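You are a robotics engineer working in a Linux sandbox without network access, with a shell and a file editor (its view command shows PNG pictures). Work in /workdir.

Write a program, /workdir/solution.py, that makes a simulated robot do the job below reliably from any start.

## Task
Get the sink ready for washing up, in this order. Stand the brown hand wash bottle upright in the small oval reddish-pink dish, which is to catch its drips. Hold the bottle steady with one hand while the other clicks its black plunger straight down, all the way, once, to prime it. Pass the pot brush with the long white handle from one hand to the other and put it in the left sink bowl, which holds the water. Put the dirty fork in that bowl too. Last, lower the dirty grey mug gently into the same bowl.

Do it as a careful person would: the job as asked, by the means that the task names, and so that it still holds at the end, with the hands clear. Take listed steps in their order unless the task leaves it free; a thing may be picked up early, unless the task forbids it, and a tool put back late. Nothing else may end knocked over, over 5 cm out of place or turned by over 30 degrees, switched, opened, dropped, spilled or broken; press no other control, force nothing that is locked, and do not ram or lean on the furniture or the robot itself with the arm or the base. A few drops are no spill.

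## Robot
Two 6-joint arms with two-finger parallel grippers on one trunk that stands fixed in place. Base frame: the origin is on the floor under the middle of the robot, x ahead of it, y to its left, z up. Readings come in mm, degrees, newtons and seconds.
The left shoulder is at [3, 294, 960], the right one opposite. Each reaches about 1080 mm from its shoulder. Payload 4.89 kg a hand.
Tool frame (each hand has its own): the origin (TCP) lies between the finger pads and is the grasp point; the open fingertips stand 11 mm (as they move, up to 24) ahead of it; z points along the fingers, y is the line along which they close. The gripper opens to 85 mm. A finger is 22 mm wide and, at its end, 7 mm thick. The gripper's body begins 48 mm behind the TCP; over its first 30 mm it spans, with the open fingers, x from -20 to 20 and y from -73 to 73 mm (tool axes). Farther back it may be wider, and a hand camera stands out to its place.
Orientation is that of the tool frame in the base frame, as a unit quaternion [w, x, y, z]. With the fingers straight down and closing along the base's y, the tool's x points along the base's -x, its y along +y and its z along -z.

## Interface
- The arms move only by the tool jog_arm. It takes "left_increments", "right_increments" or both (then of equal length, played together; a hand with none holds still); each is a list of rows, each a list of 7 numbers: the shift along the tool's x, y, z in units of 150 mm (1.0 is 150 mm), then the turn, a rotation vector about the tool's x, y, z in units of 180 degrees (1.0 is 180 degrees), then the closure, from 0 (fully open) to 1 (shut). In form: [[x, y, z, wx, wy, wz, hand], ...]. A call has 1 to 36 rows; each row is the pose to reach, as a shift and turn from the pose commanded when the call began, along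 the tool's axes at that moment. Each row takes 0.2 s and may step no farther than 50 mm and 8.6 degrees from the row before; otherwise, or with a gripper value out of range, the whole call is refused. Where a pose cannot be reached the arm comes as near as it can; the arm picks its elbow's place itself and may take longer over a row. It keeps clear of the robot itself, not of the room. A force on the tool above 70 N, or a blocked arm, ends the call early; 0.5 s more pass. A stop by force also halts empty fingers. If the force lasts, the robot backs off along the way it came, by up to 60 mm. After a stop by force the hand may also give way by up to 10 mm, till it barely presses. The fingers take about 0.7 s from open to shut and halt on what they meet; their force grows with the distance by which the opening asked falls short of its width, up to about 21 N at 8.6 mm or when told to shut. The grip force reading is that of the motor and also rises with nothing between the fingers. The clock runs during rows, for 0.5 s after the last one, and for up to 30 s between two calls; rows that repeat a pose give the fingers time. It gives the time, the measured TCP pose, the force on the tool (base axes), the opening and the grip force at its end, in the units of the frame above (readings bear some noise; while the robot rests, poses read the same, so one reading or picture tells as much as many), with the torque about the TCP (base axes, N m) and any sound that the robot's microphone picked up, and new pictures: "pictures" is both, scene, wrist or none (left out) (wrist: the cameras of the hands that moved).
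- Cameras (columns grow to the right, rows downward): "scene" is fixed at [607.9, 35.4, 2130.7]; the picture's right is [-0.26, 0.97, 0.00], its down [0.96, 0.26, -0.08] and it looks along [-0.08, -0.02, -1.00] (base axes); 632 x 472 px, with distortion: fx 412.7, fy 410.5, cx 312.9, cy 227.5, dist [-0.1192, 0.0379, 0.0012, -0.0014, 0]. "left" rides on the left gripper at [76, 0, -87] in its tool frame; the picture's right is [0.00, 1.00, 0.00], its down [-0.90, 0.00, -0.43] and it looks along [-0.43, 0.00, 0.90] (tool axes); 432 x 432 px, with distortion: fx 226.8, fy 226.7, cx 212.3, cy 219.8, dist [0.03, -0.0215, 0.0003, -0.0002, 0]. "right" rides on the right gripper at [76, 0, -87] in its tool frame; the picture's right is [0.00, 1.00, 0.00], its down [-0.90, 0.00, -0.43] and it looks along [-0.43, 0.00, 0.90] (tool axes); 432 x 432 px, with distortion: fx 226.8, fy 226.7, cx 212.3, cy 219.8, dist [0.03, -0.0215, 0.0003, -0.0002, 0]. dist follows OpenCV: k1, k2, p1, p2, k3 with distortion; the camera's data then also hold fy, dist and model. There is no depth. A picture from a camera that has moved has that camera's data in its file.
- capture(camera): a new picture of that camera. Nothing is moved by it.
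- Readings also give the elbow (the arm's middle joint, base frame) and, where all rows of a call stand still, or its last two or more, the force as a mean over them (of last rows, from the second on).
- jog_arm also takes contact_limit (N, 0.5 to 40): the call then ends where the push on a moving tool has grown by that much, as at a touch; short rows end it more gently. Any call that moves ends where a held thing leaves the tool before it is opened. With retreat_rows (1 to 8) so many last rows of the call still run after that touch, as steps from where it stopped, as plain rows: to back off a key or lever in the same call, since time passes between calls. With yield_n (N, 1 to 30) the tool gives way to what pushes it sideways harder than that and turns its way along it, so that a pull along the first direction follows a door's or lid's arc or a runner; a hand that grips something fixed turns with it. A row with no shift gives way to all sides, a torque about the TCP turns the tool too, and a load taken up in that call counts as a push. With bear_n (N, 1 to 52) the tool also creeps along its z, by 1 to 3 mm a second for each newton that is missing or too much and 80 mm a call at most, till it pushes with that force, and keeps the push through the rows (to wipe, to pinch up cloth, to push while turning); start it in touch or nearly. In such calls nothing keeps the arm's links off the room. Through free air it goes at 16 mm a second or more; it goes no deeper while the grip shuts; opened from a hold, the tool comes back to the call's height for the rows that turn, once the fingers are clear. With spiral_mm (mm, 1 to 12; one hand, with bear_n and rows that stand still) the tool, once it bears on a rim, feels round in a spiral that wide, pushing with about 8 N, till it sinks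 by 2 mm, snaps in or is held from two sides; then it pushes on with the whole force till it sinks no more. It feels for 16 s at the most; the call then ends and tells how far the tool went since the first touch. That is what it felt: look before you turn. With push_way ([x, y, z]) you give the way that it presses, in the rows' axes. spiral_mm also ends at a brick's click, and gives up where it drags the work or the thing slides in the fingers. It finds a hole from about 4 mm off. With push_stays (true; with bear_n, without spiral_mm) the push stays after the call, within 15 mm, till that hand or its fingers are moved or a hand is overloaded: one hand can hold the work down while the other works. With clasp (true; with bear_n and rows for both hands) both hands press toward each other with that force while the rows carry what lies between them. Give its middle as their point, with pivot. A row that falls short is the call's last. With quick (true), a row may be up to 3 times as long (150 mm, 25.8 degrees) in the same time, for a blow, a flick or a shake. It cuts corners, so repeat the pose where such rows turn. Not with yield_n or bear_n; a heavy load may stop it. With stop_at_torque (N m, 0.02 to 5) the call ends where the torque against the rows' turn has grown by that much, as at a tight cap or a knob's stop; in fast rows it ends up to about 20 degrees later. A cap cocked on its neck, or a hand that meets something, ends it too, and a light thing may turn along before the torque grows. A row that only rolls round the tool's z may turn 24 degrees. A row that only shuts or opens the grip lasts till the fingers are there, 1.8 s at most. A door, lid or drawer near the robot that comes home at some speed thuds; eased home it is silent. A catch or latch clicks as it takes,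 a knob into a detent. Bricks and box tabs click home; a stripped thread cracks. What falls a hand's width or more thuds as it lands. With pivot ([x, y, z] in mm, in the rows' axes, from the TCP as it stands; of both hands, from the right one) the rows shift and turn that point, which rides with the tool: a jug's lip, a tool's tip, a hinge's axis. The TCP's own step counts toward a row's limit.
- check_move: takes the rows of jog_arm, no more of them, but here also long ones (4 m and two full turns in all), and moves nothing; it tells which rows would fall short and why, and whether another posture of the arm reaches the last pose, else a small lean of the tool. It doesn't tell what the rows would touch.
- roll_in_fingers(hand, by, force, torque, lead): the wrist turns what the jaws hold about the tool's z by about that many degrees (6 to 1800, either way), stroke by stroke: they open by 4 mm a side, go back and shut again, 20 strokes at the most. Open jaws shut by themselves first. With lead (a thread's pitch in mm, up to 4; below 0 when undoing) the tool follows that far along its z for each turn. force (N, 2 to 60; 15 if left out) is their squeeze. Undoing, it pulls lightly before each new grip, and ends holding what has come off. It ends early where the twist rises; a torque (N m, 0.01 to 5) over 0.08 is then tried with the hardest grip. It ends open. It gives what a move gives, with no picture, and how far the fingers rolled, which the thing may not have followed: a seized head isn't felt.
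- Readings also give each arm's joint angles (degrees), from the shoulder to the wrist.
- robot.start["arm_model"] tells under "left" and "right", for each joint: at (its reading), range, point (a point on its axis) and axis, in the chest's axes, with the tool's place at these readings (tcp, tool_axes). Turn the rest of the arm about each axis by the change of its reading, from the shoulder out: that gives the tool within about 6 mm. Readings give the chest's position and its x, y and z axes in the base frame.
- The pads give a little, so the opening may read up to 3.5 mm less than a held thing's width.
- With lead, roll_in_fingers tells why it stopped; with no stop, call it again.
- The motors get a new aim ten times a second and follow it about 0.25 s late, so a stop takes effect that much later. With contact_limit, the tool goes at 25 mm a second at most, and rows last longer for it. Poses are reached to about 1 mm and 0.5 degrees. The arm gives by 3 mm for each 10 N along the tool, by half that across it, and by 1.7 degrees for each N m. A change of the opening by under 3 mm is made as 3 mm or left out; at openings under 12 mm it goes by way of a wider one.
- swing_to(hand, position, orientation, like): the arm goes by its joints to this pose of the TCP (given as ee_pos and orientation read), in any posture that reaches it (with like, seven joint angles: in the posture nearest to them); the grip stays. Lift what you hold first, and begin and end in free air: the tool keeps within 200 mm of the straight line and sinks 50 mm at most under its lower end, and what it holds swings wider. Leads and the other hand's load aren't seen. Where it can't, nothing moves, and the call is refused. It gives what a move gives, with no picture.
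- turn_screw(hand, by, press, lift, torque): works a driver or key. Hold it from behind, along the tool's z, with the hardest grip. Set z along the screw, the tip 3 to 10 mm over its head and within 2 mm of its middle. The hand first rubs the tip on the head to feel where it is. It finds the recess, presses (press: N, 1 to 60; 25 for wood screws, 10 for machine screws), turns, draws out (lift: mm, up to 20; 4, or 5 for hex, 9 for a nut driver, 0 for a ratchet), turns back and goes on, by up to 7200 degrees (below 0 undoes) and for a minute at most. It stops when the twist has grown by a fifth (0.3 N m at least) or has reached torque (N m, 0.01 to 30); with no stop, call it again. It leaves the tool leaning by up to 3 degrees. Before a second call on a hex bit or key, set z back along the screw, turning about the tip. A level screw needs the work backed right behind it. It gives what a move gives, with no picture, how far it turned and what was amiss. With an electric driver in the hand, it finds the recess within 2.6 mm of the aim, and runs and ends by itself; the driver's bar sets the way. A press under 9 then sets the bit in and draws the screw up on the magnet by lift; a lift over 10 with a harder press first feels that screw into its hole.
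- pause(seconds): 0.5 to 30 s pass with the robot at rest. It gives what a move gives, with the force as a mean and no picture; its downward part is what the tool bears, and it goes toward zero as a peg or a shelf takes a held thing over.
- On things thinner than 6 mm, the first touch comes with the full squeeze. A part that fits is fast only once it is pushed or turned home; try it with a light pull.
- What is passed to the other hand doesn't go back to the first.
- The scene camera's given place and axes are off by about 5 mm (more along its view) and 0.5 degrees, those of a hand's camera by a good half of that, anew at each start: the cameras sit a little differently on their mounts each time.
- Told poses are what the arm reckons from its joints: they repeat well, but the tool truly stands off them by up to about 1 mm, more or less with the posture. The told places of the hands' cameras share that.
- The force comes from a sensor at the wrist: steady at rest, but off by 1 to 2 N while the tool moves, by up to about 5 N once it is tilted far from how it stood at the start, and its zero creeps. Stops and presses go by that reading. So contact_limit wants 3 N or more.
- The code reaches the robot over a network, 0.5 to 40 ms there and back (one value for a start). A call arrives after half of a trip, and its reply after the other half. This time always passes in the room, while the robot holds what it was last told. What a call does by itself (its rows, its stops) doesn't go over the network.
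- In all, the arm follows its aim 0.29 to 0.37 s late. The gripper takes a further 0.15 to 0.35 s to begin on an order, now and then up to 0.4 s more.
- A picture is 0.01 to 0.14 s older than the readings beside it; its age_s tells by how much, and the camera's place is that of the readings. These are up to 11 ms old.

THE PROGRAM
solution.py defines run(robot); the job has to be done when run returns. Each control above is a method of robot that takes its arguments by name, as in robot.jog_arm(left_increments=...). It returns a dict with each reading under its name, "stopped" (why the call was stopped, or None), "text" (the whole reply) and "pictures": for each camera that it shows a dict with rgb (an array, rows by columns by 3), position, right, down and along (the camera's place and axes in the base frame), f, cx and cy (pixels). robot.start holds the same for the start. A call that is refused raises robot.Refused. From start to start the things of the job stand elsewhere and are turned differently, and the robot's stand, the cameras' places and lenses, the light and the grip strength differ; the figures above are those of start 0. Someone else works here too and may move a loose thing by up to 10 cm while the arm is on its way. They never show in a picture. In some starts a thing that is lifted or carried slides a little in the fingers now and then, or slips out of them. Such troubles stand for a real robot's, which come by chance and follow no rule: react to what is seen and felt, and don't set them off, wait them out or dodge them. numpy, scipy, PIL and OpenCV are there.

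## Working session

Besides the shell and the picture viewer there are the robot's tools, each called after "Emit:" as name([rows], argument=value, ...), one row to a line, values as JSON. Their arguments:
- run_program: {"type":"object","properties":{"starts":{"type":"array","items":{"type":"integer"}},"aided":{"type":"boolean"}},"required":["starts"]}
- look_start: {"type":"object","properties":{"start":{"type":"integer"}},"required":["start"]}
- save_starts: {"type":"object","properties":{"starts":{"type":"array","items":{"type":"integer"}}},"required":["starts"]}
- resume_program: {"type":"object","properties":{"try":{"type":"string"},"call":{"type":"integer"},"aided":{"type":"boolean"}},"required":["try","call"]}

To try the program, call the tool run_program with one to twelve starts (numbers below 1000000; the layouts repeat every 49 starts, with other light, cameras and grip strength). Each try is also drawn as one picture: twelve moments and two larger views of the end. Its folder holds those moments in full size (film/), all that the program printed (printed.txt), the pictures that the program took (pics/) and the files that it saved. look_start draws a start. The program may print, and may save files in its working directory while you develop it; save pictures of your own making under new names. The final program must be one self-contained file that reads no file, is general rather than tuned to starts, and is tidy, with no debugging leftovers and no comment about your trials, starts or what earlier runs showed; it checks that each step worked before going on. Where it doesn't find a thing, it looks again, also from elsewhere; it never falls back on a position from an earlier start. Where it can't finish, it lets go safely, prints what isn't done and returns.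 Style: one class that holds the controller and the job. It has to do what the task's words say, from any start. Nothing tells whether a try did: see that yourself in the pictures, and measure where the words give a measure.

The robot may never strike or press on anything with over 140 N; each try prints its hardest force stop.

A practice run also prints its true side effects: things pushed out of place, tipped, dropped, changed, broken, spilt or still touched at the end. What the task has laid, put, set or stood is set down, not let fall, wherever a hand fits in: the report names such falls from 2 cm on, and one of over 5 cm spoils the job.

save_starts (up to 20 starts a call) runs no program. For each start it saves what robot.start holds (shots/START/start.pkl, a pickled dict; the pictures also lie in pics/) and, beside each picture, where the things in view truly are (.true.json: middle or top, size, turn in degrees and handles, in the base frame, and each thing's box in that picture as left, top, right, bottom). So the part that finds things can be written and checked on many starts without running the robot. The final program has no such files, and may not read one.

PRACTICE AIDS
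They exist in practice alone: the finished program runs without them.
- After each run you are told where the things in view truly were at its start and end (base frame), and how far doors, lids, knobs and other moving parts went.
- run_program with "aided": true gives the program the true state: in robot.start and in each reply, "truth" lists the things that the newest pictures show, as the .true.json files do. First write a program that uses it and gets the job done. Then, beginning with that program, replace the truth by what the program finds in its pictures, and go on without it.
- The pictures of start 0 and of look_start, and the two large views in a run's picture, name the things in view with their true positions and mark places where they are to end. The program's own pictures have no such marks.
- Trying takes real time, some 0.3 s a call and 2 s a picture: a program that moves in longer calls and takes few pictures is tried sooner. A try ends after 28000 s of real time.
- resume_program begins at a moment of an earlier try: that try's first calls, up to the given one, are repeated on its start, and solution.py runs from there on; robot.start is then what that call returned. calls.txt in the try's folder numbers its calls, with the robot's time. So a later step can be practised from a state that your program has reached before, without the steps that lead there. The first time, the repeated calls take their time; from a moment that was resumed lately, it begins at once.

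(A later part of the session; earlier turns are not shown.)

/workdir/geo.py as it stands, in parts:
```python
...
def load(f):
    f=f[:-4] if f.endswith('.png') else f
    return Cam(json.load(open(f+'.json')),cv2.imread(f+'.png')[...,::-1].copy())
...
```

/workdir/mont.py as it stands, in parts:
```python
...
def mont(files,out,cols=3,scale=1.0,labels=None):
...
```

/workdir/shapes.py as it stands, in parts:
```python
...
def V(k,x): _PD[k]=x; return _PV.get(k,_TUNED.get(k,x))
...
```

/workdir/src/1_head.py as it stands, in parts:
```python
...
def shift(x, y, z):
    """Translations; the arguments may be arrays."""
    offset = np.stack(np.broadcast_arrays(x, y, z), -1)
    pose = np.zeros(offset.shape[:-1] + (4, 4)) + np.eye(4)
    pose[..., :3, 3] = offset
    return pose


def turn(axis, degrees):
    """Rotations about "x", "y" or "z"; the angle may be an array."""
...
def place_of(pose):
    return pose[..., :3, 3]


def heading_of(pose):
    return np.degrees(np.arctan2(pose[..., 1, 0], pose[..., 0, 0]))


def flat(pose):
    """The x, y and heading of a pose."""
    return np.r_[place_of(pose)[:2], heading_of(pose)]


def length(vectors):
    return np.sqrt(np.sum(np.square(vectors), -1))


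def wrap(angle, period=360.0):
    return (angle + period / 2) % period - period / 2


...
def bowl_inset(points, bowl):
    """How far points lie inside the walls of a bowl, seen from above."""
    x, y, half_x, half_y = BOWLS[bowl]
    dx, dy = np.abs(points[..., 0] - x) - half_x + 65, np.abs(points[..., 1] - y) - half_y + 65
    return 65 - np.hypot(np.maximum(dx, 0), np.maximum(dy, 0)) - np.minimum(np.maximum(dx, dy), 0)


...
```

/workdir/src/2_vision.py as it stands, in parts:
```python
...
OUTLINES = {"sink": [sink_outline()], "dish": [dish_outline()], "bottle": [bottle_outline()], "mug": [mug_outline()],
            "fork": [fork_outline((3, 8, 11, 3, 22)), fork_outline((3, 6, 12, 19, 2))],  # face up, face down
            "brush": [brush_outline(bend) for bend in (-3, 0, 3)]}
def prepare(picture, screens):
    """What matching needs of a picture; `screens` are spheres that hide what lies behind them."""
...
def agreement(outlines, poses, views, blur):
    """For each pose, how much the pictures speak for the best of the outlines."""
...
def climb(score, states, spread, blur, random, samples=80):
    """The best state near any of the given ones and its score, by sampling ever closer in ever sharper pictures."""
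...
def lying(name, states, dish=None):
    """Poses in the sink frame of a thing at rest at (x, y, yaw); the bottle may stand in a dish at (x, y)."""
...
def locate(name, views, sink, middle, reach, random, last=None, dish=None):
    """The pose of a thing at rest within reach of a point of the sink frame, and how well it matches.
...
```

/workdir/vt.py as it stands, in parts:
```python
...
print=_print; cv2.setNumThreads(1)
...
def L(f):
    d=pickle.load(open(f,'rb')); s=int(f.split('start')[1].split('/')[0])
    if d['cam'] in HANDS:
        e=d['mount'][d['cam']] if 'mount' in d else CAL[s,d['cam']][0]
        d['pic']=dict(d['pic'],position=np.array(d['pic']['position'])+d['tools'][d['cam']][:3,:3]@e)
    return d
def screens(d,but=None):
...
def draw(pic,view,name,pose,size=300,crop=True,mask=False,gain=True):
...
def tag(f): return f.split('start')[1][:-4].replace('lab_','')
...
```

```bash
cd /workdir && ls runs/015_start93/ | head -80 | tr '\n' ' '; ls runs/015_start93/pics | tr '\n' ' '; cat mont.py; cat vt.py
```

```text
calls.txt film film.png lab_006_find_mug_left.pkl lab_008_find_dish_left.pkl lab_010_find_bottle_left.pkl lab_013_find_fork_right.pkl lab_016_find_dish_left.pkl lab_018_find_bottle_left.pkl lab_022_spot_bottle_right.pkl lab_024_spot_bottle_right.pkl lab_026_spot_bottle_right.pkl lab_032_spot_dish_left.pkl lab_034_spot_dish_left.pkl lab_037_spot_dish_left.pkl lab_042_find_bottle_left.pkl lab_043_spot_dish_left.pkl lab_044_find_bottle_left.pkl lab_045_spot_dish_left.pkl lab_048_spot_bottle_right.pkl lab_050_spot_bottle_right.pkl lab_052_spot_bottle_right.pkl lab_063_find_brush_right.pkl lab_066_spot_brush_right.pkl lab_068_spot_brush_right.pkl lab_070_spot_brush_right.pkl lab_088_spot_brush_left.pkl lab_091_find_fork_right.pkl lab_094_spot_fork_right.pkl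 lab_096_spot_fork_right.pkl lab_098_spot_fork_right.pkl lab_104_find_fork_right.pkl lab_107_spot_fork_right.pkl lab_109_spot_fork_right.pkl lab_111_spot_fork_right.pkl lab_117_find_fork_right.pkl lab_120_find_fork_left.pkl lab_123_find_fork_right.pkl lab_126_find_fork_left.pkl lab_129_find_fork_right.pkl lab_132_find_fork_left.pkl lab_135_find_fork_right.pkl lab_138_find_fork_left.pkl lab_141_find_fork_right.pkl lab_144_find_fork_left.pkl lab_147_find_fork_right.pkl lab_150_find_fork_left.pkl lab_153_find_fork_right.pkl lab_156_find_fork_left.pkl lab_159_find_fork_right.pkl lab_163_find_fork_left.pkl lab_165_find_fork_left.pkl lab_168_find_fork_right.pkl lab_170_find_fork_right.pkl lab_173_find_fork_left.pkl lab_176_find_fork_right.pkl lab_179_find_fork_left.pkl lab_182_find_fork_right.pkl lab_185_find_fork_right.pkl lab_188_find_fork_left.pkl lab_191_find_fork_left.pkl lab_194_find_fork_left.pkl lab_198_find_fork_right.pkl lab_202_find_fork_left.pkl lab_205_find_fork_left.pkl lab_208_find_fork_left.pkl log.txt notok_102.pkl notok_115.pkl pics printed.txt solution.py 000_left.json 000_left.png 000_right.json 000_right.png 000_scene.json 000_scene.png 001_left.json 001_left.png 002_right.json 002_right.png 003_scene.json 003_scene.png 007_left.json 007_left.png 010_left.json 010_left.png 012_left.json 012_left.png 016_right.json 016_right.png 020_left.json 020_left.png 023_left.json 023_left.png 029_right.json 029_right.png 031_right.json 031_right.png 034_right.json 034_right.png 042_left.json 042_left.png 045_left.json 045_left.png 048_left.json 048_left.png 055_left.json 055_left.png 056_left.json 056_left.png 057_left.json 057_left.png 058_left.json 058_left.png 063_right.json 063_right.png 065_right.json 065_right.png 068_right.json 068_right.png 083_right.json 083_right.png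 087_right.json 087_right.png 089_right.json 089_right.png 092_right.json 092_right.png 114_left.json 114_left.png 117_right.json 117_right.png 121_right.json 121_right.png 123_right.json 123_right.png 125_right.json 125_right.png 132_right.json 132_right.png 136_right.json 136_right.png 138_right.json 138_right.png 140_right.json 140_right.png 147_right.json 147_right.png 151_left.json 151_left.png 155_right.json 155_right.png 158_left.json 158_left.png 162_right.json 162_right.png 166_left.json 166_left.png 169_right.json 169_right.png 173_left.json 173_left.png 177_right.json 177_right.png 180_left.json 180_left.png 184_right.json 184_right.png 187_left.json 187_left.png 191_right.json 191_right.png 194_left.json 194_left.png 198_right.json 198_right.png 202_left.json 202_left.png 205_left.json 205_left.png 208_right.json 208_right.png 210_right.json 210_right.png 214_left.json 214_left.png 217_right.json 217_right.png 220_left.json 220_left.png 224_right.json 224_right.png 227_right.json 227_right.png 230_left.json 230_left.png 234_left.json 234_left.png 237_left.json 237_left.png 241_right.json 241_right.png 246_left.json 246_left.png 249_left.json 249_left.png 252_left.json 252_left.png import sys,cv2,numpy as np
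def mont(files,out,cols=3,scale=1.0,labels=None):
    ims=[cv2.imread(f) if isinstance(f,str) else f for f in files]
    ims=[cv2.resize(i,None,fx=scale,fy=scale,interpolation=cv2.INTER_AREA if scale<1 else cv2.INTER_CUBIC) for i in ims]
    h=max(i.shape[0] for i in ims); w=max(i.shape[1] for i in ims)
    rows=(len(ims)+cols-1)//cols
    M=np.zeros((rows*h,cols*w,3),np.uint8)
    for k,i in enumerate(ims):
        y,x=k//cols*h,k%cols*w
        M[y:y+i.shape[0],x:x+i.shape[1]]=i
        l=labels[k] if labels else (files[k][-28:] if isinstance(files[k],str) else str(k))
        cv2.putText(M,str(l),(x+4,y+14),0,0.45,(0,255,255),1)
    cv2.imwrite(out,M)
if __name__=='__main__':
    mont(sys.argv[4:],sys.argv[1],int(sys.argv[2]),float(sys.argv[3]))
import os; os.environ['OMP_NUM_THREADS']=os.environ['OPENBLAS_NUM_THREADS']='1'
import sys,glob,pickle,time
exec(open('src/1_head.py').read()+open('src/2_vision.py').read()+open('src/3_job.py').read()+open('dev.py').read())
print=_print; cv2.setNumThreads(1)
from mont import mont
if not OUTLINES: exec(open('shapes.py').read())
CAL=pickle.load(open('v/cal.pkl','rb'))
def L(f):
    d=pickle.load(open(f,'rb')); s=int(f.split('start')[1].split('/')[0])
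    if d['cam'] in HANDS:
        e=d['mount'][d['cam']] if 'mount' in d else CAL[s,d['cam']][0]
        d['pic']=dict(d['pic'],position=np.array(d['pic']['position'])+d['tools'][d['cam']][:3,:3]@e)
    return d
def screens(d,but=None):
    S=[]
    for h in HANDS:
        T=d['tools'][h]; S+=[arm_frames(h,arm_joints(h,T))[1],carried(T,gripper_spheres(d['width'][h]))]
    if but=='dish':
        if 'bottle' in d['things']: S.append(carried(d['things']['bottle'],BULK['bottle']))
        for h in HANDS:
            if d['load'][h]: S.append(carried(d['tools'][h]@d['load'][h][1],BULK[d['load'][h][0]]))
    S=np.vstack(S); return S[np.isfinite(S).all(1)]
def truth(d,name=None):
    name=name or d['name']; t=d['truth'].get(_NAMES[name]) if d['truth'] else None
    return None if t is None else true_pose(name,t)
def und(pic):
    K=np.array([[pic["f"], 0, pic["cx"]], [0, pic.get("fy", pic["f"]), pic["cy"]], [0, 0, 1]])
    return cv2.undistort(np.ascontiguousarray(pic['rgb']),K,np.array(pic['dist']))[...,::-1].copy()
def draw(pic,view,name,pose,size=300,crop=True,mask=False,gain=True):
    im=und(pic); O=max(OUTLINES[name],key=lambda o:agreement([o],pose[None],[view],.8)[0]); px,dp,n,sh=trace(O,pose[None],view); c=cues_at(O,pose[None],view,0.8); w=-c[...,4]; v=(c*O['cues'])[...,:4].sum(-1)/np.maximum(np.abs(O['cues'][:,:4]).sum(1),1e-6)
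    px=px[:,0].T; n=n[:,0].T; ok=w[0]>0
    if mask: im[np.isfinite(view['hidden'])]//=2; im[np.isfinite(view['hidden']),0]+=60
    if crop and ok.any(): lo,hi=px[ok].min(0),px[ok].max(0); c=(lo+hi)/2; r=max((hi-lo).max()*0.6,30)
    else: c=np.array(im.shape[1::-1])/2; r=max(im.shape)/2
    s=size/(2*r); M=np.array([[s,0,size/2-s*c[0]],[0,s,size/2-s*c[1]]]); im=cv2.warpAffine(im,M,(size,size),flags=cv2.INTER_CUBIC)
    if gain: im=np.clip(im*min(2.5,230/max(np.percentile(im,97),1)),0,255).astype(np.uint8)
    for p,nn,vv in zip(px[ok],n[ok],v[0][ok]):
        q=(p-c)*s+size/2; t=np.array([-nn[1],nn[0]])*2.5
        cv2.line(im,tuple(((q-t)*16).astype(int).tolist()),tuple(((q+t)*16).astype(int).tolist()),(0,255,0) if vv>0.4 else (0,255,255) if vv>0 else (0,0,255),1,cv2.LINE_AA,4)
    return im
def tag(f): return f.split('start')[1][:-4].replace('lab_','')
if __name__=='__main__':
    fs=[f for p in sys.argv[3:] for f in sorted(glob.glob(p))]; ims=[];T=[]
    for f in fs:
        d=L(f); P=truth(d)
        if P is None: continue
        v=prepare(d['pic'],screens(d,d['name'])); ims.append(draw(d['pic'],v,d['name'],P,int(sys.argv[2]))); T.append(tag(f)+' %.2f'%agreement(OUTLINES[d['name']],P[None],[v],0.8)[0])
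    mont(ims,'v/a.png',int(sys.argv[1]),1,T)
```

```bash
cd /workdir/runs/015_start93/pics && python3 ../../../mont.py /workdir/v/a.png 3 1.1 132_right.png 151_left.png 155_right.png 158_left.png 169_right.png 173_left.png
```

```text
(no output)
```

View /workdir/v/a.png

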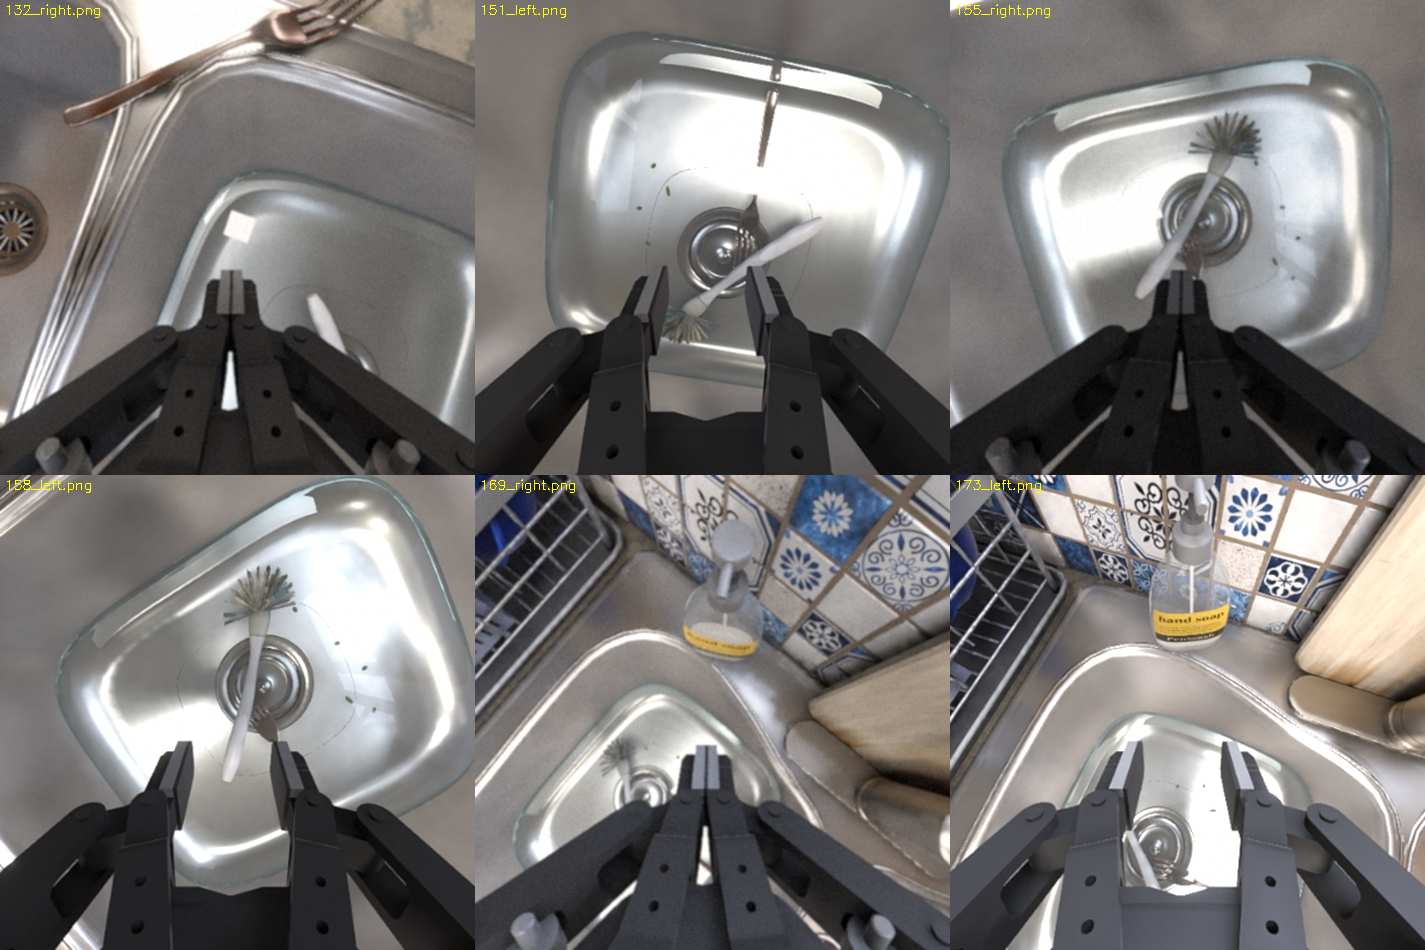

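```bash
cd /workdir && for d in runs/012_* runs/014_* runs/015_*; do echo -n "${d#runs/}: "; awk '/berth brush/{f=1} f&&/spot (brush|fork|mug)/{ if (match($0,/K\[ *(-?[0-9.]+) +(-?[0-9.]+)/,m)) { if (m[1]>-170 && m[1]<170 && m[2]>-170 && m[2]<170) { match($0,/spot ([a-z]+) [a-z]+ [a-zA-Z]+ match (-?[0-9.]+)/,n); printf "%s %s  ", substr(n[1],1,1), n[2] } } }' $d/log.txt; echo; done | cut -c1-150; cat ve.py; cat vl.py | head -60
```

```text
012_start10: b 5.2  b 6.3  f 13.1  b 5.1  f 14.5  m 13.2  
012_start11: b 7.0  b 4.5  f 8.8  b 7.5  f 8.5  m 10.6  
012_start15: b 4.8  b 4.0  f 8.4  b 3.8  f 12.4  m 11.9  
012_start19: b 8.0  b 4.8  f 5.8  b 3.7  f 4.7  m 12.2  
012_start20: b 5.9  b 4.4  f 9.2  b 5.4  f 11.3  m 7.7  
012_start21: b 7.7  b 4.6  f 8.0  b 6.4  f 12.1  m 7.4  
014_start22: b 4.9  b 4.2  f 10.7  b 6.3  f 11.7  m 7.0  
014_start23: b 3.9  b 4.1  f 8.9  b 5.1  f 11.1  m 12.3  
014_start24: b 5.9  b 3.6  f 10.0  b 5.6  f 11.4  m 7.3  
014_start25: b 6.9  b 4.2  f 9.8  b 6.0  f 16.3  m 12.4  
014_start26: b 3.4  b 4.1  f 10.8  b 1.8  f 11.7  m 13.3  
014_start27: b 6.6  b 7.1  f 12.2  b 6.4  f 13.0  m 11.5  
014_start28: b 5.4  b 3.7  f 9.0  b 5.6  f 12.6  m 8.7  
014_start29: b 6.4  b 9.6  f 8.6  b 7.8  f 11.2  m 8.1  
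014_start30: b 7.7  b 6.0  f 9.2  b 7.0  f 11.1  m 6.4  
014_start31: b 6.5  b 2.7  f 10.9  b 5.2  f 13.0  m 7.0  
014_start32: b 4.3  b 3.0  f 9.6  b 4.3  f 10.2  m 7.1  
014_start33: b 4.4  b 1.7  f 12.4  b 6.2  f 13.2  m 8.2  
015_start83: b 5.3  b 4.5  f 10.2  b 5.1  f 12.1  m 7.5  
015_start84: b 4.0  b 3.2  f 8.5  b 0.4  f 10.6  m 13.1  
015_start85: b 4.8  b 8.2  f 9.7  b 6.7  f 15.9  m 11.9  
015_start86: b 8.7  b 6.7  f 5.1  b 9.5  f 13.6  m 7.6  
015_start87: b 9.4  b 9.4  f 7.6  b 10.5  f 11.9  m 8.4  
015_start88: b 5.8  b 4.5  f 10.4  b 1.4  f 11.0  m 13.7  
015_start89: b 7.9  b 5.1  f 4.5  b 8.5  f 10.9  m 8.0  
015_start90: b 5.4  b 5.9  f 12.1  b 4.6  f 10.3  m 11.4  
015_start91: b 7.2  b 3.9  f 8.0  b 6.9  f 9.1  m 7.0  
015_start92: b 5.1  b 5.5  f 10.8  b 5.2  f 12.7  m 7.9  
015_start93: b 5.4  f 0.6  f 1.5  f -4.7  f 3.4  f 3.7  f 1.6  f 2.0  f 0.4  f -0.5  f 0.8  f 2.0  f 2.0  f 2.0  f 2.0  f 2.0  f 2.0  f 2.0  f 2.0  f 
015_start94: b 5.3  b 4.9  f 11.3  b 4.8  f 14.6  m 13.2  
# evaluate locate on labelled pictures: python3 ve.py name tags [reach] [maxn]
exec(open('vt.py').read().split("if __name__")[0])
import multiprocessing as mp, re
def kind(d,P):
    K=np.linalg.inv(d['sink'])@P; T=d['tools'].get(d['cam'])
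    if d['name'] in ('brush','fork','mug') and bowl_inset(place_of(K),'left')>0: return 'bowl'
    if T is None: return 'scene'
    dist=length(np.array(d['pic']['position'])-apply(P,np.array([MIDDLE[d['name']]]))[0])
    pre='dish-' if d['name']=='bottle' and K[0,3]<0 or d['name']=='dish' and 'bottle' in d['things'] and d['things']['bottle'][0,3]<d['sink'][0,3] else ''
    return pre+('far' if dist>250 else 'mid' if dist>(150 if d['name']!='bottle' else 135) else 'near')
def one(f):
    d=L(f); name=d['name']; P=truth(d)
    if P is None or d['truth'][_NAMES[name]]['tilt']>20: return None
    t=time.process_time(); v=prepare(d['pic'],screens(d,name)); K=np.linalg.inv(d['sink'])@P; R=np.random.default_rng(0)
    dish=place_of(np.linalg.inv(d['sink'])@d['things']['dish']) if 'dish' in d['things'] else None
    Q,s=locate(name,[v],d['sink'],place_of(K)[:2]+R.uniform(-3,3,2),REACH,R,flat(K)+R.normal(0,3,3) if os.environ.get('LAST') else None,dish)
    if Q is None: return None
    t=time.process_time()-t
    # best false: hide the true thing
    ag=agreement
    def ag2(o,poses,views,blur): return ag(o,poses,views,blur)-99*(length(place_of(poses-P)[:,:2])<(110 if name in('fork','brush') else 60))
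    globals()['agreement']=ag2
    try: F,sf=locate(name,[v],d['sink'],place_of(K)[:2],REACH+40,R,None,dish) if FALSE else (P,0)
    finally: globals()['agreement']=ag
    E=np.linalg.inv(P)@Q
    return dict(f=f,kind=kind(d,P),e=place_of(E),yaw=wrap(heading_of(E),180 if name in('dish','bottle') else 360),s=s,sf=sf,t=t,Q=Q,F=F,st=ag(OUTLINES[name],P[None],[v],1.2)[0])
if __name__=='__main__':
    exec(os.environ.get('X',''))
    name=sys.argv[1]; REACH=int(sys.argv[2]); N=int(sys.argv[3]); FALSE=len(sys.argv)>4
    fs=sorted(f for tg in ('find','spot') for f in glob.glob(f'runs/0*/lab_*_{tg}_{name}_*'))
    if len(fs)>N: fs=[fs[i] for i in sorted(np.random.default_rng(1).choice(len(fs),N,replace=False))]
    with mp.Pool(2) as p: res=[r for r in p.map(one,fs) if r]
    pickle.dump(res,open(f'v/res_{name}.pkl','wb'))
    bad=[]
    for k in sorted({r['kind'] for r in res}):
        R=[r for r in res if r['kind']==k]; ok=[r for r in R if length(r['e'][:2])<12 and (abs(r['yaw'])<15 or name in('bottle','mug','dish'))]; bad+=[r for r in R if not any(r is o for o in ok)]
        if not ok: print(k,len(R),'none ok'); continue
        e=np.array([r['e'] for r in ok]); s=np.array([r['s'] for r in ok]); sf=np.array([r['sf'] for r in R]); y=np.array([r['yaw'] for r in ok])
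        print(f"{name} {k:10s} ok {len(ok)}/{len(R)} mean {e.mean(0)[:2]} sd {e.std(0)[:2]} max {np.abs(e).max(0)[:2]} yaw med {np.median(np.abs(y)):.1f} >20:{np.sum(np.abs(y)>20)} score min {s.min():.1f} med {np.median(s):.1f} | false med {np.median(sf):.1f} max {sf.max():.1f} t {np.mean([r['t'] for r in R]):.1f}")
    for r in bad[:5]: print('  bad',tag(r['f']),r['kind'],r['e'],round(r['yaw']),round(r['s'],2),'true',round(r['st'],2))
    ims=[];T=[]
    for r in (bad+sorted(res,key=lambda r:r['s']-r['sf']))[:12]:
        d=L(r['f']); v=prepare(d['pic'],screens(d,name)); ims.append(draw(d['pic'],v,name,r['Q'],260)); T.append(tag(r['f'])+' %.2f'%r['s'])
    mont(ims,f'v/e_{name}.png',6,1,T)
# learn cue weights: python3 vl.py name rounds
exec(open('vt.py').read().split("if __name__")[0])
from scipy.optimize import minimize
from scipy.special import logsumexp
name=sys.argv[1]; R=np.random.default_rng(0); G=rebuild(name); keys=list(G); ends=np.cumsum([0]+[len(G[k]) for k in keys])
ALL=sorted(f for f in glob.glob('runs/0*/lab_*') if 'scene' not in f and 'release' not in f and 'after' not in f)
own=[f for f in ALL if f'_{name}_' in f]; oth=[f for f in ALL if f'_{name}_' not in f]
def feats(poses,v):
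    c=cues_at(OUTLINES[name],poses,v,0.8); return np.stack([c[:,a:b].sum(1) for a,b in zip(ends,ends[1:])],1).reshape(len(poses),-1)/100
def climb_all(score,states,spread,blur,random,samples=40):
    cov=np.tile(np.diag(np.square(spread)),(len(states),1,1))
    for b in np.geomspace(blur,.8,9):
        st=random.normal(size=(len(states),samples,len(spread)))@np.swapaxes(np.linalg.cholesky(cov),1,2)
        val=score((states[:,None]+st).reshape(-1,len(spread)),b).reshape(len(states),samples); el=np.take_along_axis(st,np.argsort(-val,1)[:,:7,None],1)
        states=states+el.mean(1); cov=.35*cov+.65*np.swapaxes(el,1,2)@el/7
    global LAST; LAST=states; return states[0],0
_climb=climb; POOL=pickle.load(open(f'v/pool_{name}.pkl','rb')) if len(sys.argv)>3 else {}
def mine(f):
    global climb
    d=L(f); P=truth(d,name); subject=f in own
    if subject and (P is None or d['truth'][_NAMES[name]]['tilt']>(16 if name=='brush' else 4)): return
    v=prepare(d['pic'],screens(d,name)); e=POOL.setdefault(f,dict(pos=None,neg=[]))
    if subject:
        pose=lambda st: shift(*st[:,:3].T)@P@turn('z',st[:,3]); sd=np.array([3,3,2.5,1.5])*(1.6 if name=='brush' else 1)
        st,_=_climb(lambda st,b: agreement(OUTLINES[name],pose(st),[v],b)-.3*np.sum((st/sd)**2,1),np.zeros((1,4)),sd,2.,R,60)
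        Q=pose(st[None]); F=feats(Q,v)[0]
        if -F[4::5].sum()*100>0.3*ends[-1]: e['pos']=F
        P=Q[0]
    cam=np.linalg.inv(d['sink'])@v['camera']; aim=cam[:3,:3]@[0,-.25,1]; mid=cam[:2,3]+aim[:2]*np.clip((cam[2,3]-880)/max(-aim[2],.2),100,350)
    dish=place_of(np.linalg.inv(d['sink'])@d['things']['dish']); climb=climb_all; C=[]
    for m,r in ((mid,260),)+(((place_of(np.linalg.inv(d['sink'])@P)[:2],60),) if subject else ()):
        if locate(name,[v],d['sink'],m,r,R,None,dish)[0] is not None: C.append(d['sink']@lying(name,LAST,dish))
    if not C: return
    C=np.concatenate(C); C=C[C[:,2,3]>0]
    if P is None and d['all'].get(_NAMES[name]): P=true_pose(name,d['all'][_NAMES[name]])
    if P is not None:
        dist=length(place_of(C-P)[:,:2]); yaw=np.abs(wrap(heading_of(C)-heading_of(P)))
        near=(dist<(14 if name!='bottle' else 25))&((yaw<12)|(name in('bottle','dish','mug'))) if subject and abs(P[2,3]-lying(name,place_of(np.linalg.inv(d['sink'])@P)[None],dish)[0,2,3])<8 else dist<(60 if not subject else 150)
        C=C[~near]
    if len(C): e['neg'].append(feats(C,v))
def fit():
    PF=[f for f,e in POOL.items() if e['pos'] is not None and '_held_' not in f and '_before_' not in f and '_lost_' not in f]; E=[(e['pos'],np.vstack(e['neg'])) for e in POOL.values() if e['neg']]; X=np.vstack([n for p,n in E]); off=np.cumsum([0]+[len(n) for p,n in E])[:-1]; Pp=np.array([POOL[f]['pos'] for f in PF])
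    idx=np.repeat(np.arange(len(E)),[len(n) for p,n in E]); size=np.repeat(np.diff(ends),5)
    def loss(w):
        s=X@w-3; m=np.maximum(np.maximum.reduceat(s,off),0); ex=np.exp(s-m[idx]); z=np.add.reduceat(ex,off)+np.exp(-m)
        l=np.sum(np.log(z)+m); g=X.T@(ex/z[idx]); sp=Pp@w-7; l+=np.sum(np.logaddexp(0,-sp)); g-=Pp.T@(1/(1+np.exp(np.clip(sp,-50,50))))
        lam=LAM*size/20*np.tile([1,2,2,2,.3],len(keys)); return l+np.sum(lam*w*w),g+2*lam*w
    B=[b for k in keys for b in ([(None,0),(0,0),(0,0),(0,0),(None,0)] if k.startswith('x_') else [(0,None),(None,None),(None,None),(None,None),(0,None)])]
    for i,k in enumerate(keys):
        for j in FIX.get(name,{}).get(k,()): B[5*i+j]=(0,0)
    w=minimize(loss,np.zeros(5*len(keys)),jac=True,bounds=B,method='L-BFGS-B').x
    sp=Pp@w; sn=np.maximum.reduceat(X@w,off); print(f'{name} pos n{len(sp)} pct0/2/10/50',np.percentile(sp,[0,2,10,50]),f'neg n{len(sn)} pct50/90/98/100',np.percentile(sn,[50,90,98,100]),flush=True)
    NF=[f for f,e in POOL.items() if e['neg']]; global WORST; WORST=' '.join(f'{tag(PF[i])}:{sp[i]:.0f}' for i in np.argsort(sp)[:5])+' || '+' '.join(f'{tag(NF[i])}:{sn[i]:.0f}' for i in np.argsort(-sn)[:4])
    return {k:w[5*i:5*i+5].round(0).tolist() for i,k in enumerate(keys)}
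LAM=0.002; FIX={}
exec(open('fix.py').read())
for it in range(int(sys.argv[2])):
    for f in list(R.choice(own,min(len(own),110),replace=False))+list(R.choice(oth,60,replace=False)): mine(f)
    W=fit(); rebuild(name,W); json.dump(W,open(f'v/cues_{name}.json','w')); pickle.dump(POOL,open(f'v/pool_{name}.pkl','wb'))
if not int(sys.argv[2]): W=fit(); json.dump(W,open(f'v/cues_{name}.json','w'))
```

```bash
cd /workdir && cat > vm.py <<'E'
exec(open('vt.py').read().split("if __name__")[0])
import itertools
fs=[glob.glob(f'runs/015_start93/lab_{n}_*')[0] for n in (117,120,123,129,132,135)]
D=[L(f) for f in fs]; V=[prepare(d['pic'],screens(d)) for d in D]; R=np.random.default_rng(0); S=D[0]['sink']
for c in [(0,),(1,),(0,1),(1,3),(3,4),(0,1,3),(0,1,3,4)]:
    t=time.process_time(); P,s=locate('fork',[V[i] for i in c],S,(40,-48),220,R); print(c,flat(np.linalg.inv(S)@P),round(s,1),[round(float(agreement(OUTLINES['fork'],P[None],[V[i]],.8)[0]),1) for i in c],round(time.process_time()-t,1))
mont([draw(d['pic'],v,'fork',P,420,gain=False) for d,v in zip(D,V)],'v/a.png',3,1,[tag(f) for f in fs])
E
python3 vm.py
```

```text
(0,) [-14.  -61.9  91.4] -0.5 [-0.6] 2.3
(1,) [-12.8 -63.9  90.6] 0.6 [0.7] 2.0
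(0, 1) [-12.7 -63.6  90.4] 0.0 [-0.2, 0.2] 4.4
(1, 3) [-12.2 -59.9  91.6] -3.3 [-4.8, 1.3] 4.6
(3, 4) [-10.7 -62.   93.3] 4.3 [2.0, 2.4] 4.6
(0, 1, 3) [-13.1 -60.5  91.7] -4.6 [-0.9, -2.6, -0.9] 7.0
(0, 1, 3, 4) [-11.9 -62.2  91.3] -5.6 [-2.6, -4.3, -0.1, 1.3] 10.0
```

View /workdir/v/a.png

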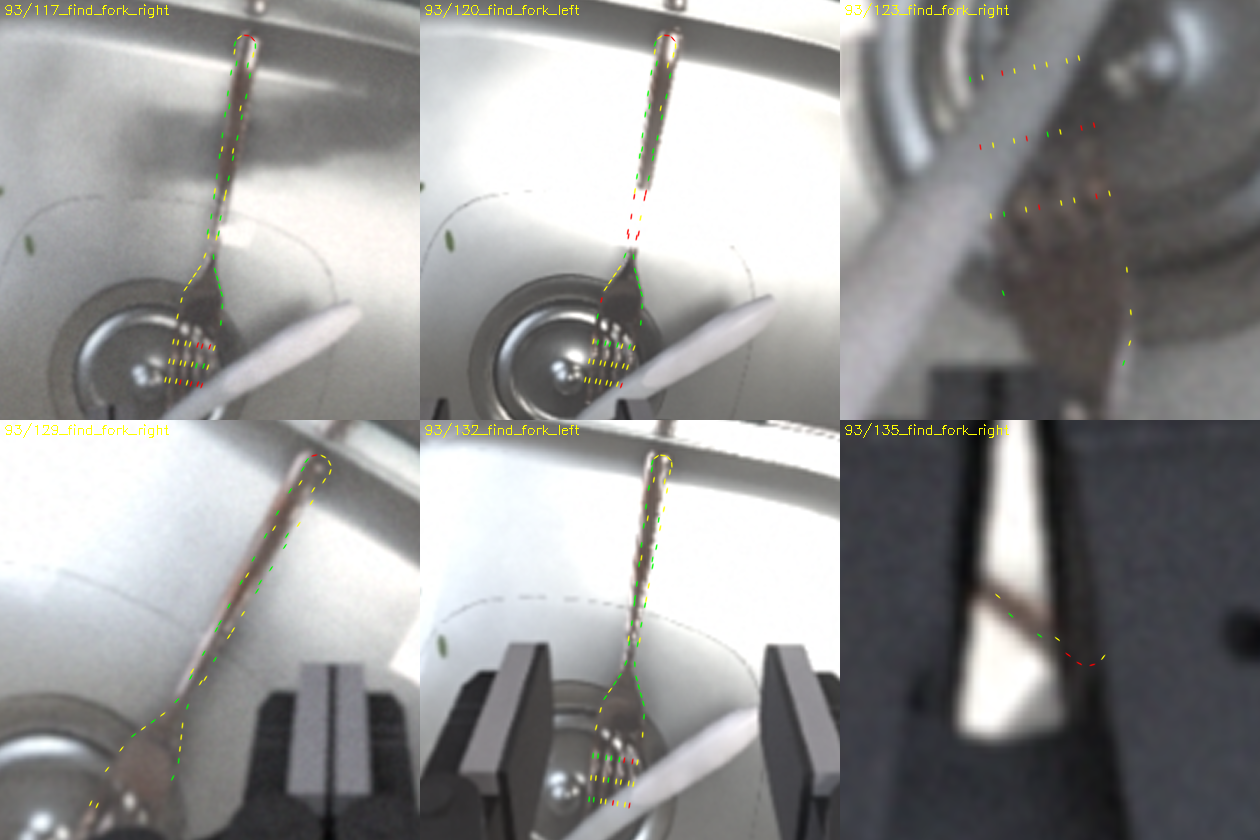

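```bash
cd /workdir && cat > vw.py <<'E'
# true / false scores in the left bowl under changed tolls: python3 vw.py name
exec(open('vt.py').read().split("if __name__")[0])
import multiprocessing as mp
name=sys.argv[1]; BASE=[o.copy() for o in OUTLINES[name]]
SET=eval(sys.argv[2])
def variant(k,m,l=1):
    O=[o.copy() for o in BASE]
    for o in O: o['cues']*=np.array([1,l,m,m,k],'f4')
    return O
def one(f):
    d=L(f); v=prepare(d['pic'],screens(d)); S=d['sink']; R=np.random.default_rng(0); out=[]
    known=d['things'].get(name); P=None
    if known is not None and bowl_inset(place_of(np.linalg.inv(S)@known),'left')>0:
        P=S@shift(-12,-62,750)@turn('z',91) if '015_start93' in f and name=='fork' else known
        if '015_start93' not in f or name!='fork':
            if d['name']==name and d['extra'][1]>3 and length(place_of(d['extra'][0]-known)[:2])<45: P=d['extra'][0]
    ag=agreement
    for par in SET:
        OUTLINES[name]=variant(*par); st=np.nan
        inb=lambda poses: bowl_inset(place_of(np.linalg.inv(S)@poses),'left')>20
        try:
            if P is not None:
                st=climb(lambda s,b: ag(OUTLINES[name],S@lying(name,s),[v],b),np.tile(flat(np.linalg.inv(S)@P),(3,1)),(5,5,4),2.5,R)[1]
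            def ag2(o,poses,views,blur):
                r=ag(o,poses,views,blur)-99*~inb(poses)
                if P is not None:
                    E=np.linalg.inv(P)@poses; r-=99*((np.abs(E[:,1,3])<18)&(np.abs(wrap(heading_of(E)))<18)&(np.abs(E[:,0,3])<25))
                return r
            globals()['agreement']=ag2
            F,sf=locate(name,[v],S,(-12,0),170,R)
        finally: globals()['agreement']=ag
        E=np.linalg.inv(P)@F if P is not None else shift(999,999,0)
        out.append((st,sf,abs(E[1,3])<18 and abs(wrap(heading_of(E),180))<18))
    return f,out
fs=[]
for f in sorted(glob.glob('runs/01[2-9]*/lab_*_spot_brush_*')+glob.glob('runs/015_start93/lab_1[12][079]_find*')+glob.glob('runs/015_start93/lab_132*')):
    d=pickle.load(open(f,'rb'))
    if 'brush' in d['things'] and bowl_inset(place_of(np.linalg.inv(d['sink'])@d['things']['brush']),'left')>0: fs.append(f)
fs=[f for i,f in enumerate(fs) if i%2==0 or '_start93' in f]
with mp.Pool(2) as p: res=p.map(one,fs)
A=np.array([o for f,o in res],float)
for i,par in enumerate(SET):
    t=A[:,i,0]; fl=A[:,i,1]; al=A[:,i,2]>0; ok=np.isfinite(t)
    print(par,'true n',ok.sum(),'pct0/10/25/50',np.percentile(t[ok],[0,10,25,50]),'| false (elsewhere) pct50/90/100',np.percentile(fl[~al],[50,90,100]),'| along the thing',al.sum(),np.percentile(fl[al],[50,100]) if al.any() else '','true>false',np.sum(t[ok]>fl[ok]),'| 93:',t[[('_start93' in f) for f,o in res]])
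E
time python3 vw.py fork "[(1,1),(0.75,1),(0.6,1),(0.6,0.5),(0.7,1,1.6)]"
```

```text
(1, 1) true n 33 pct0/10/25/50 [1.1 3.1 6.3 8.9] | false (elsewhere) pct50/90/100 [-1.4 -0.5  1.4] | along the thing 26 [-2.5 -0.6] true>false 33 | 93: [nan 1.1 1.2 3.  3.9]
(0.75, 1) true n 33 pct0/10/25/50 [ 6.   8.2 11.3 14. ] | false (elsewhere) pct50/90/100 [0.8 2.2 2.6] | along the thing 30 [2.6 4.3] true>false 33 | 93: [nan 6.  6.3 7.1 9.2]
(0.6, 1) true n 33 pct0/10/25/50 [ 8.9 11.4 14.8 17.3] | false (elsewhere) pct50/90/100 [3.2 4.1 4.4] | along the thing 30 [5.6 7.5] true>false 33 | 93: [ nan  8.9  9.   9.5 12.1]
(0.6, 0.5) true n 33 pct0/10/25/50 [ 5.4  7.6 10.8 12.3] | false (elsewhere) pct50/90/100 [2.4 3.4 4. ] | along the thing 20 [3.  4.2] true>false 33 | 93: [nan 6.1 6.6 5.4 8.3]
(0.7, 1, 1.6) true n 33 pct0/10/25/50 [ 8.2 10.5 14.  16.3] | false (elsewhere) pct50/90/100 [0.7 1.6 2.4] | along the thing 31 [4.8 6.1] true>false 33 | 93: [ nan  8.2  8.4  8.7 11.3]
real	3m15.300s
user	6m22.682s
sys	0m3.037s
```

```bash
cd /workdir && time python3 vw.py brush "[(1,1),(0.8,1),(0.7,1),(0.7,1,1.6),(0.55,1)]"
```

```text
(1, 1) true n 48 pct0/10/25/50 [-0.6  1.5  2.5  3.2] | false (elsewhere) pct50/90/100 [-1.7  1.1  3.5] | along the thing 1 [0.4 0.4] true>false 47 | 93: [3.6 2.7 3.8 1.9 4.8]
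(0.8, 1) true n 48 pct0/10/25/50 [2.8 5.5 7.  7.7] | false (elsewhere) pct50/90/100 [1.2 4.3 6.6] | along the thing 1 [1.3 1.3] true>false 48 | 93: [8.1 5.4 7.3 2.8 6.9]
(0.7, 1) true n 48 pct0/10/25/50 [3.2 7.6 8.9 9.8] | false (elsewhere) pct50/90/100 [3.  6.1 8.5] | along the thing 1 [3.5 3.5] true>false 47 | 93: [10.3  6.3  8.8  3.2  8.5]
(0.7, 1, 1.6) true n 48 pct0/10/25/50 [ 4.1  8.7 11.  12. ] | false (elsewhere) pct50/90/100 [3.4 6.6 8.6] | along the thing 2 [4.6 5.7] true>false 47 | 93: [12.9  6.2  9.6  4.1  8. ]
(0.55, 1) true n 48 pct0/10/25/50 [ 3.8 10.2 12.3 13.1] | false (elsewhere) pct50/90/100 [ 5.8  8.7 11. ] | along the thing 1 [5.1 5.1] true>false 47 | 93: [13.6  7.9 11.5  3.8  9.7]
real	2m35.716s
user	5m2.482s
sys	0m0.904s
```

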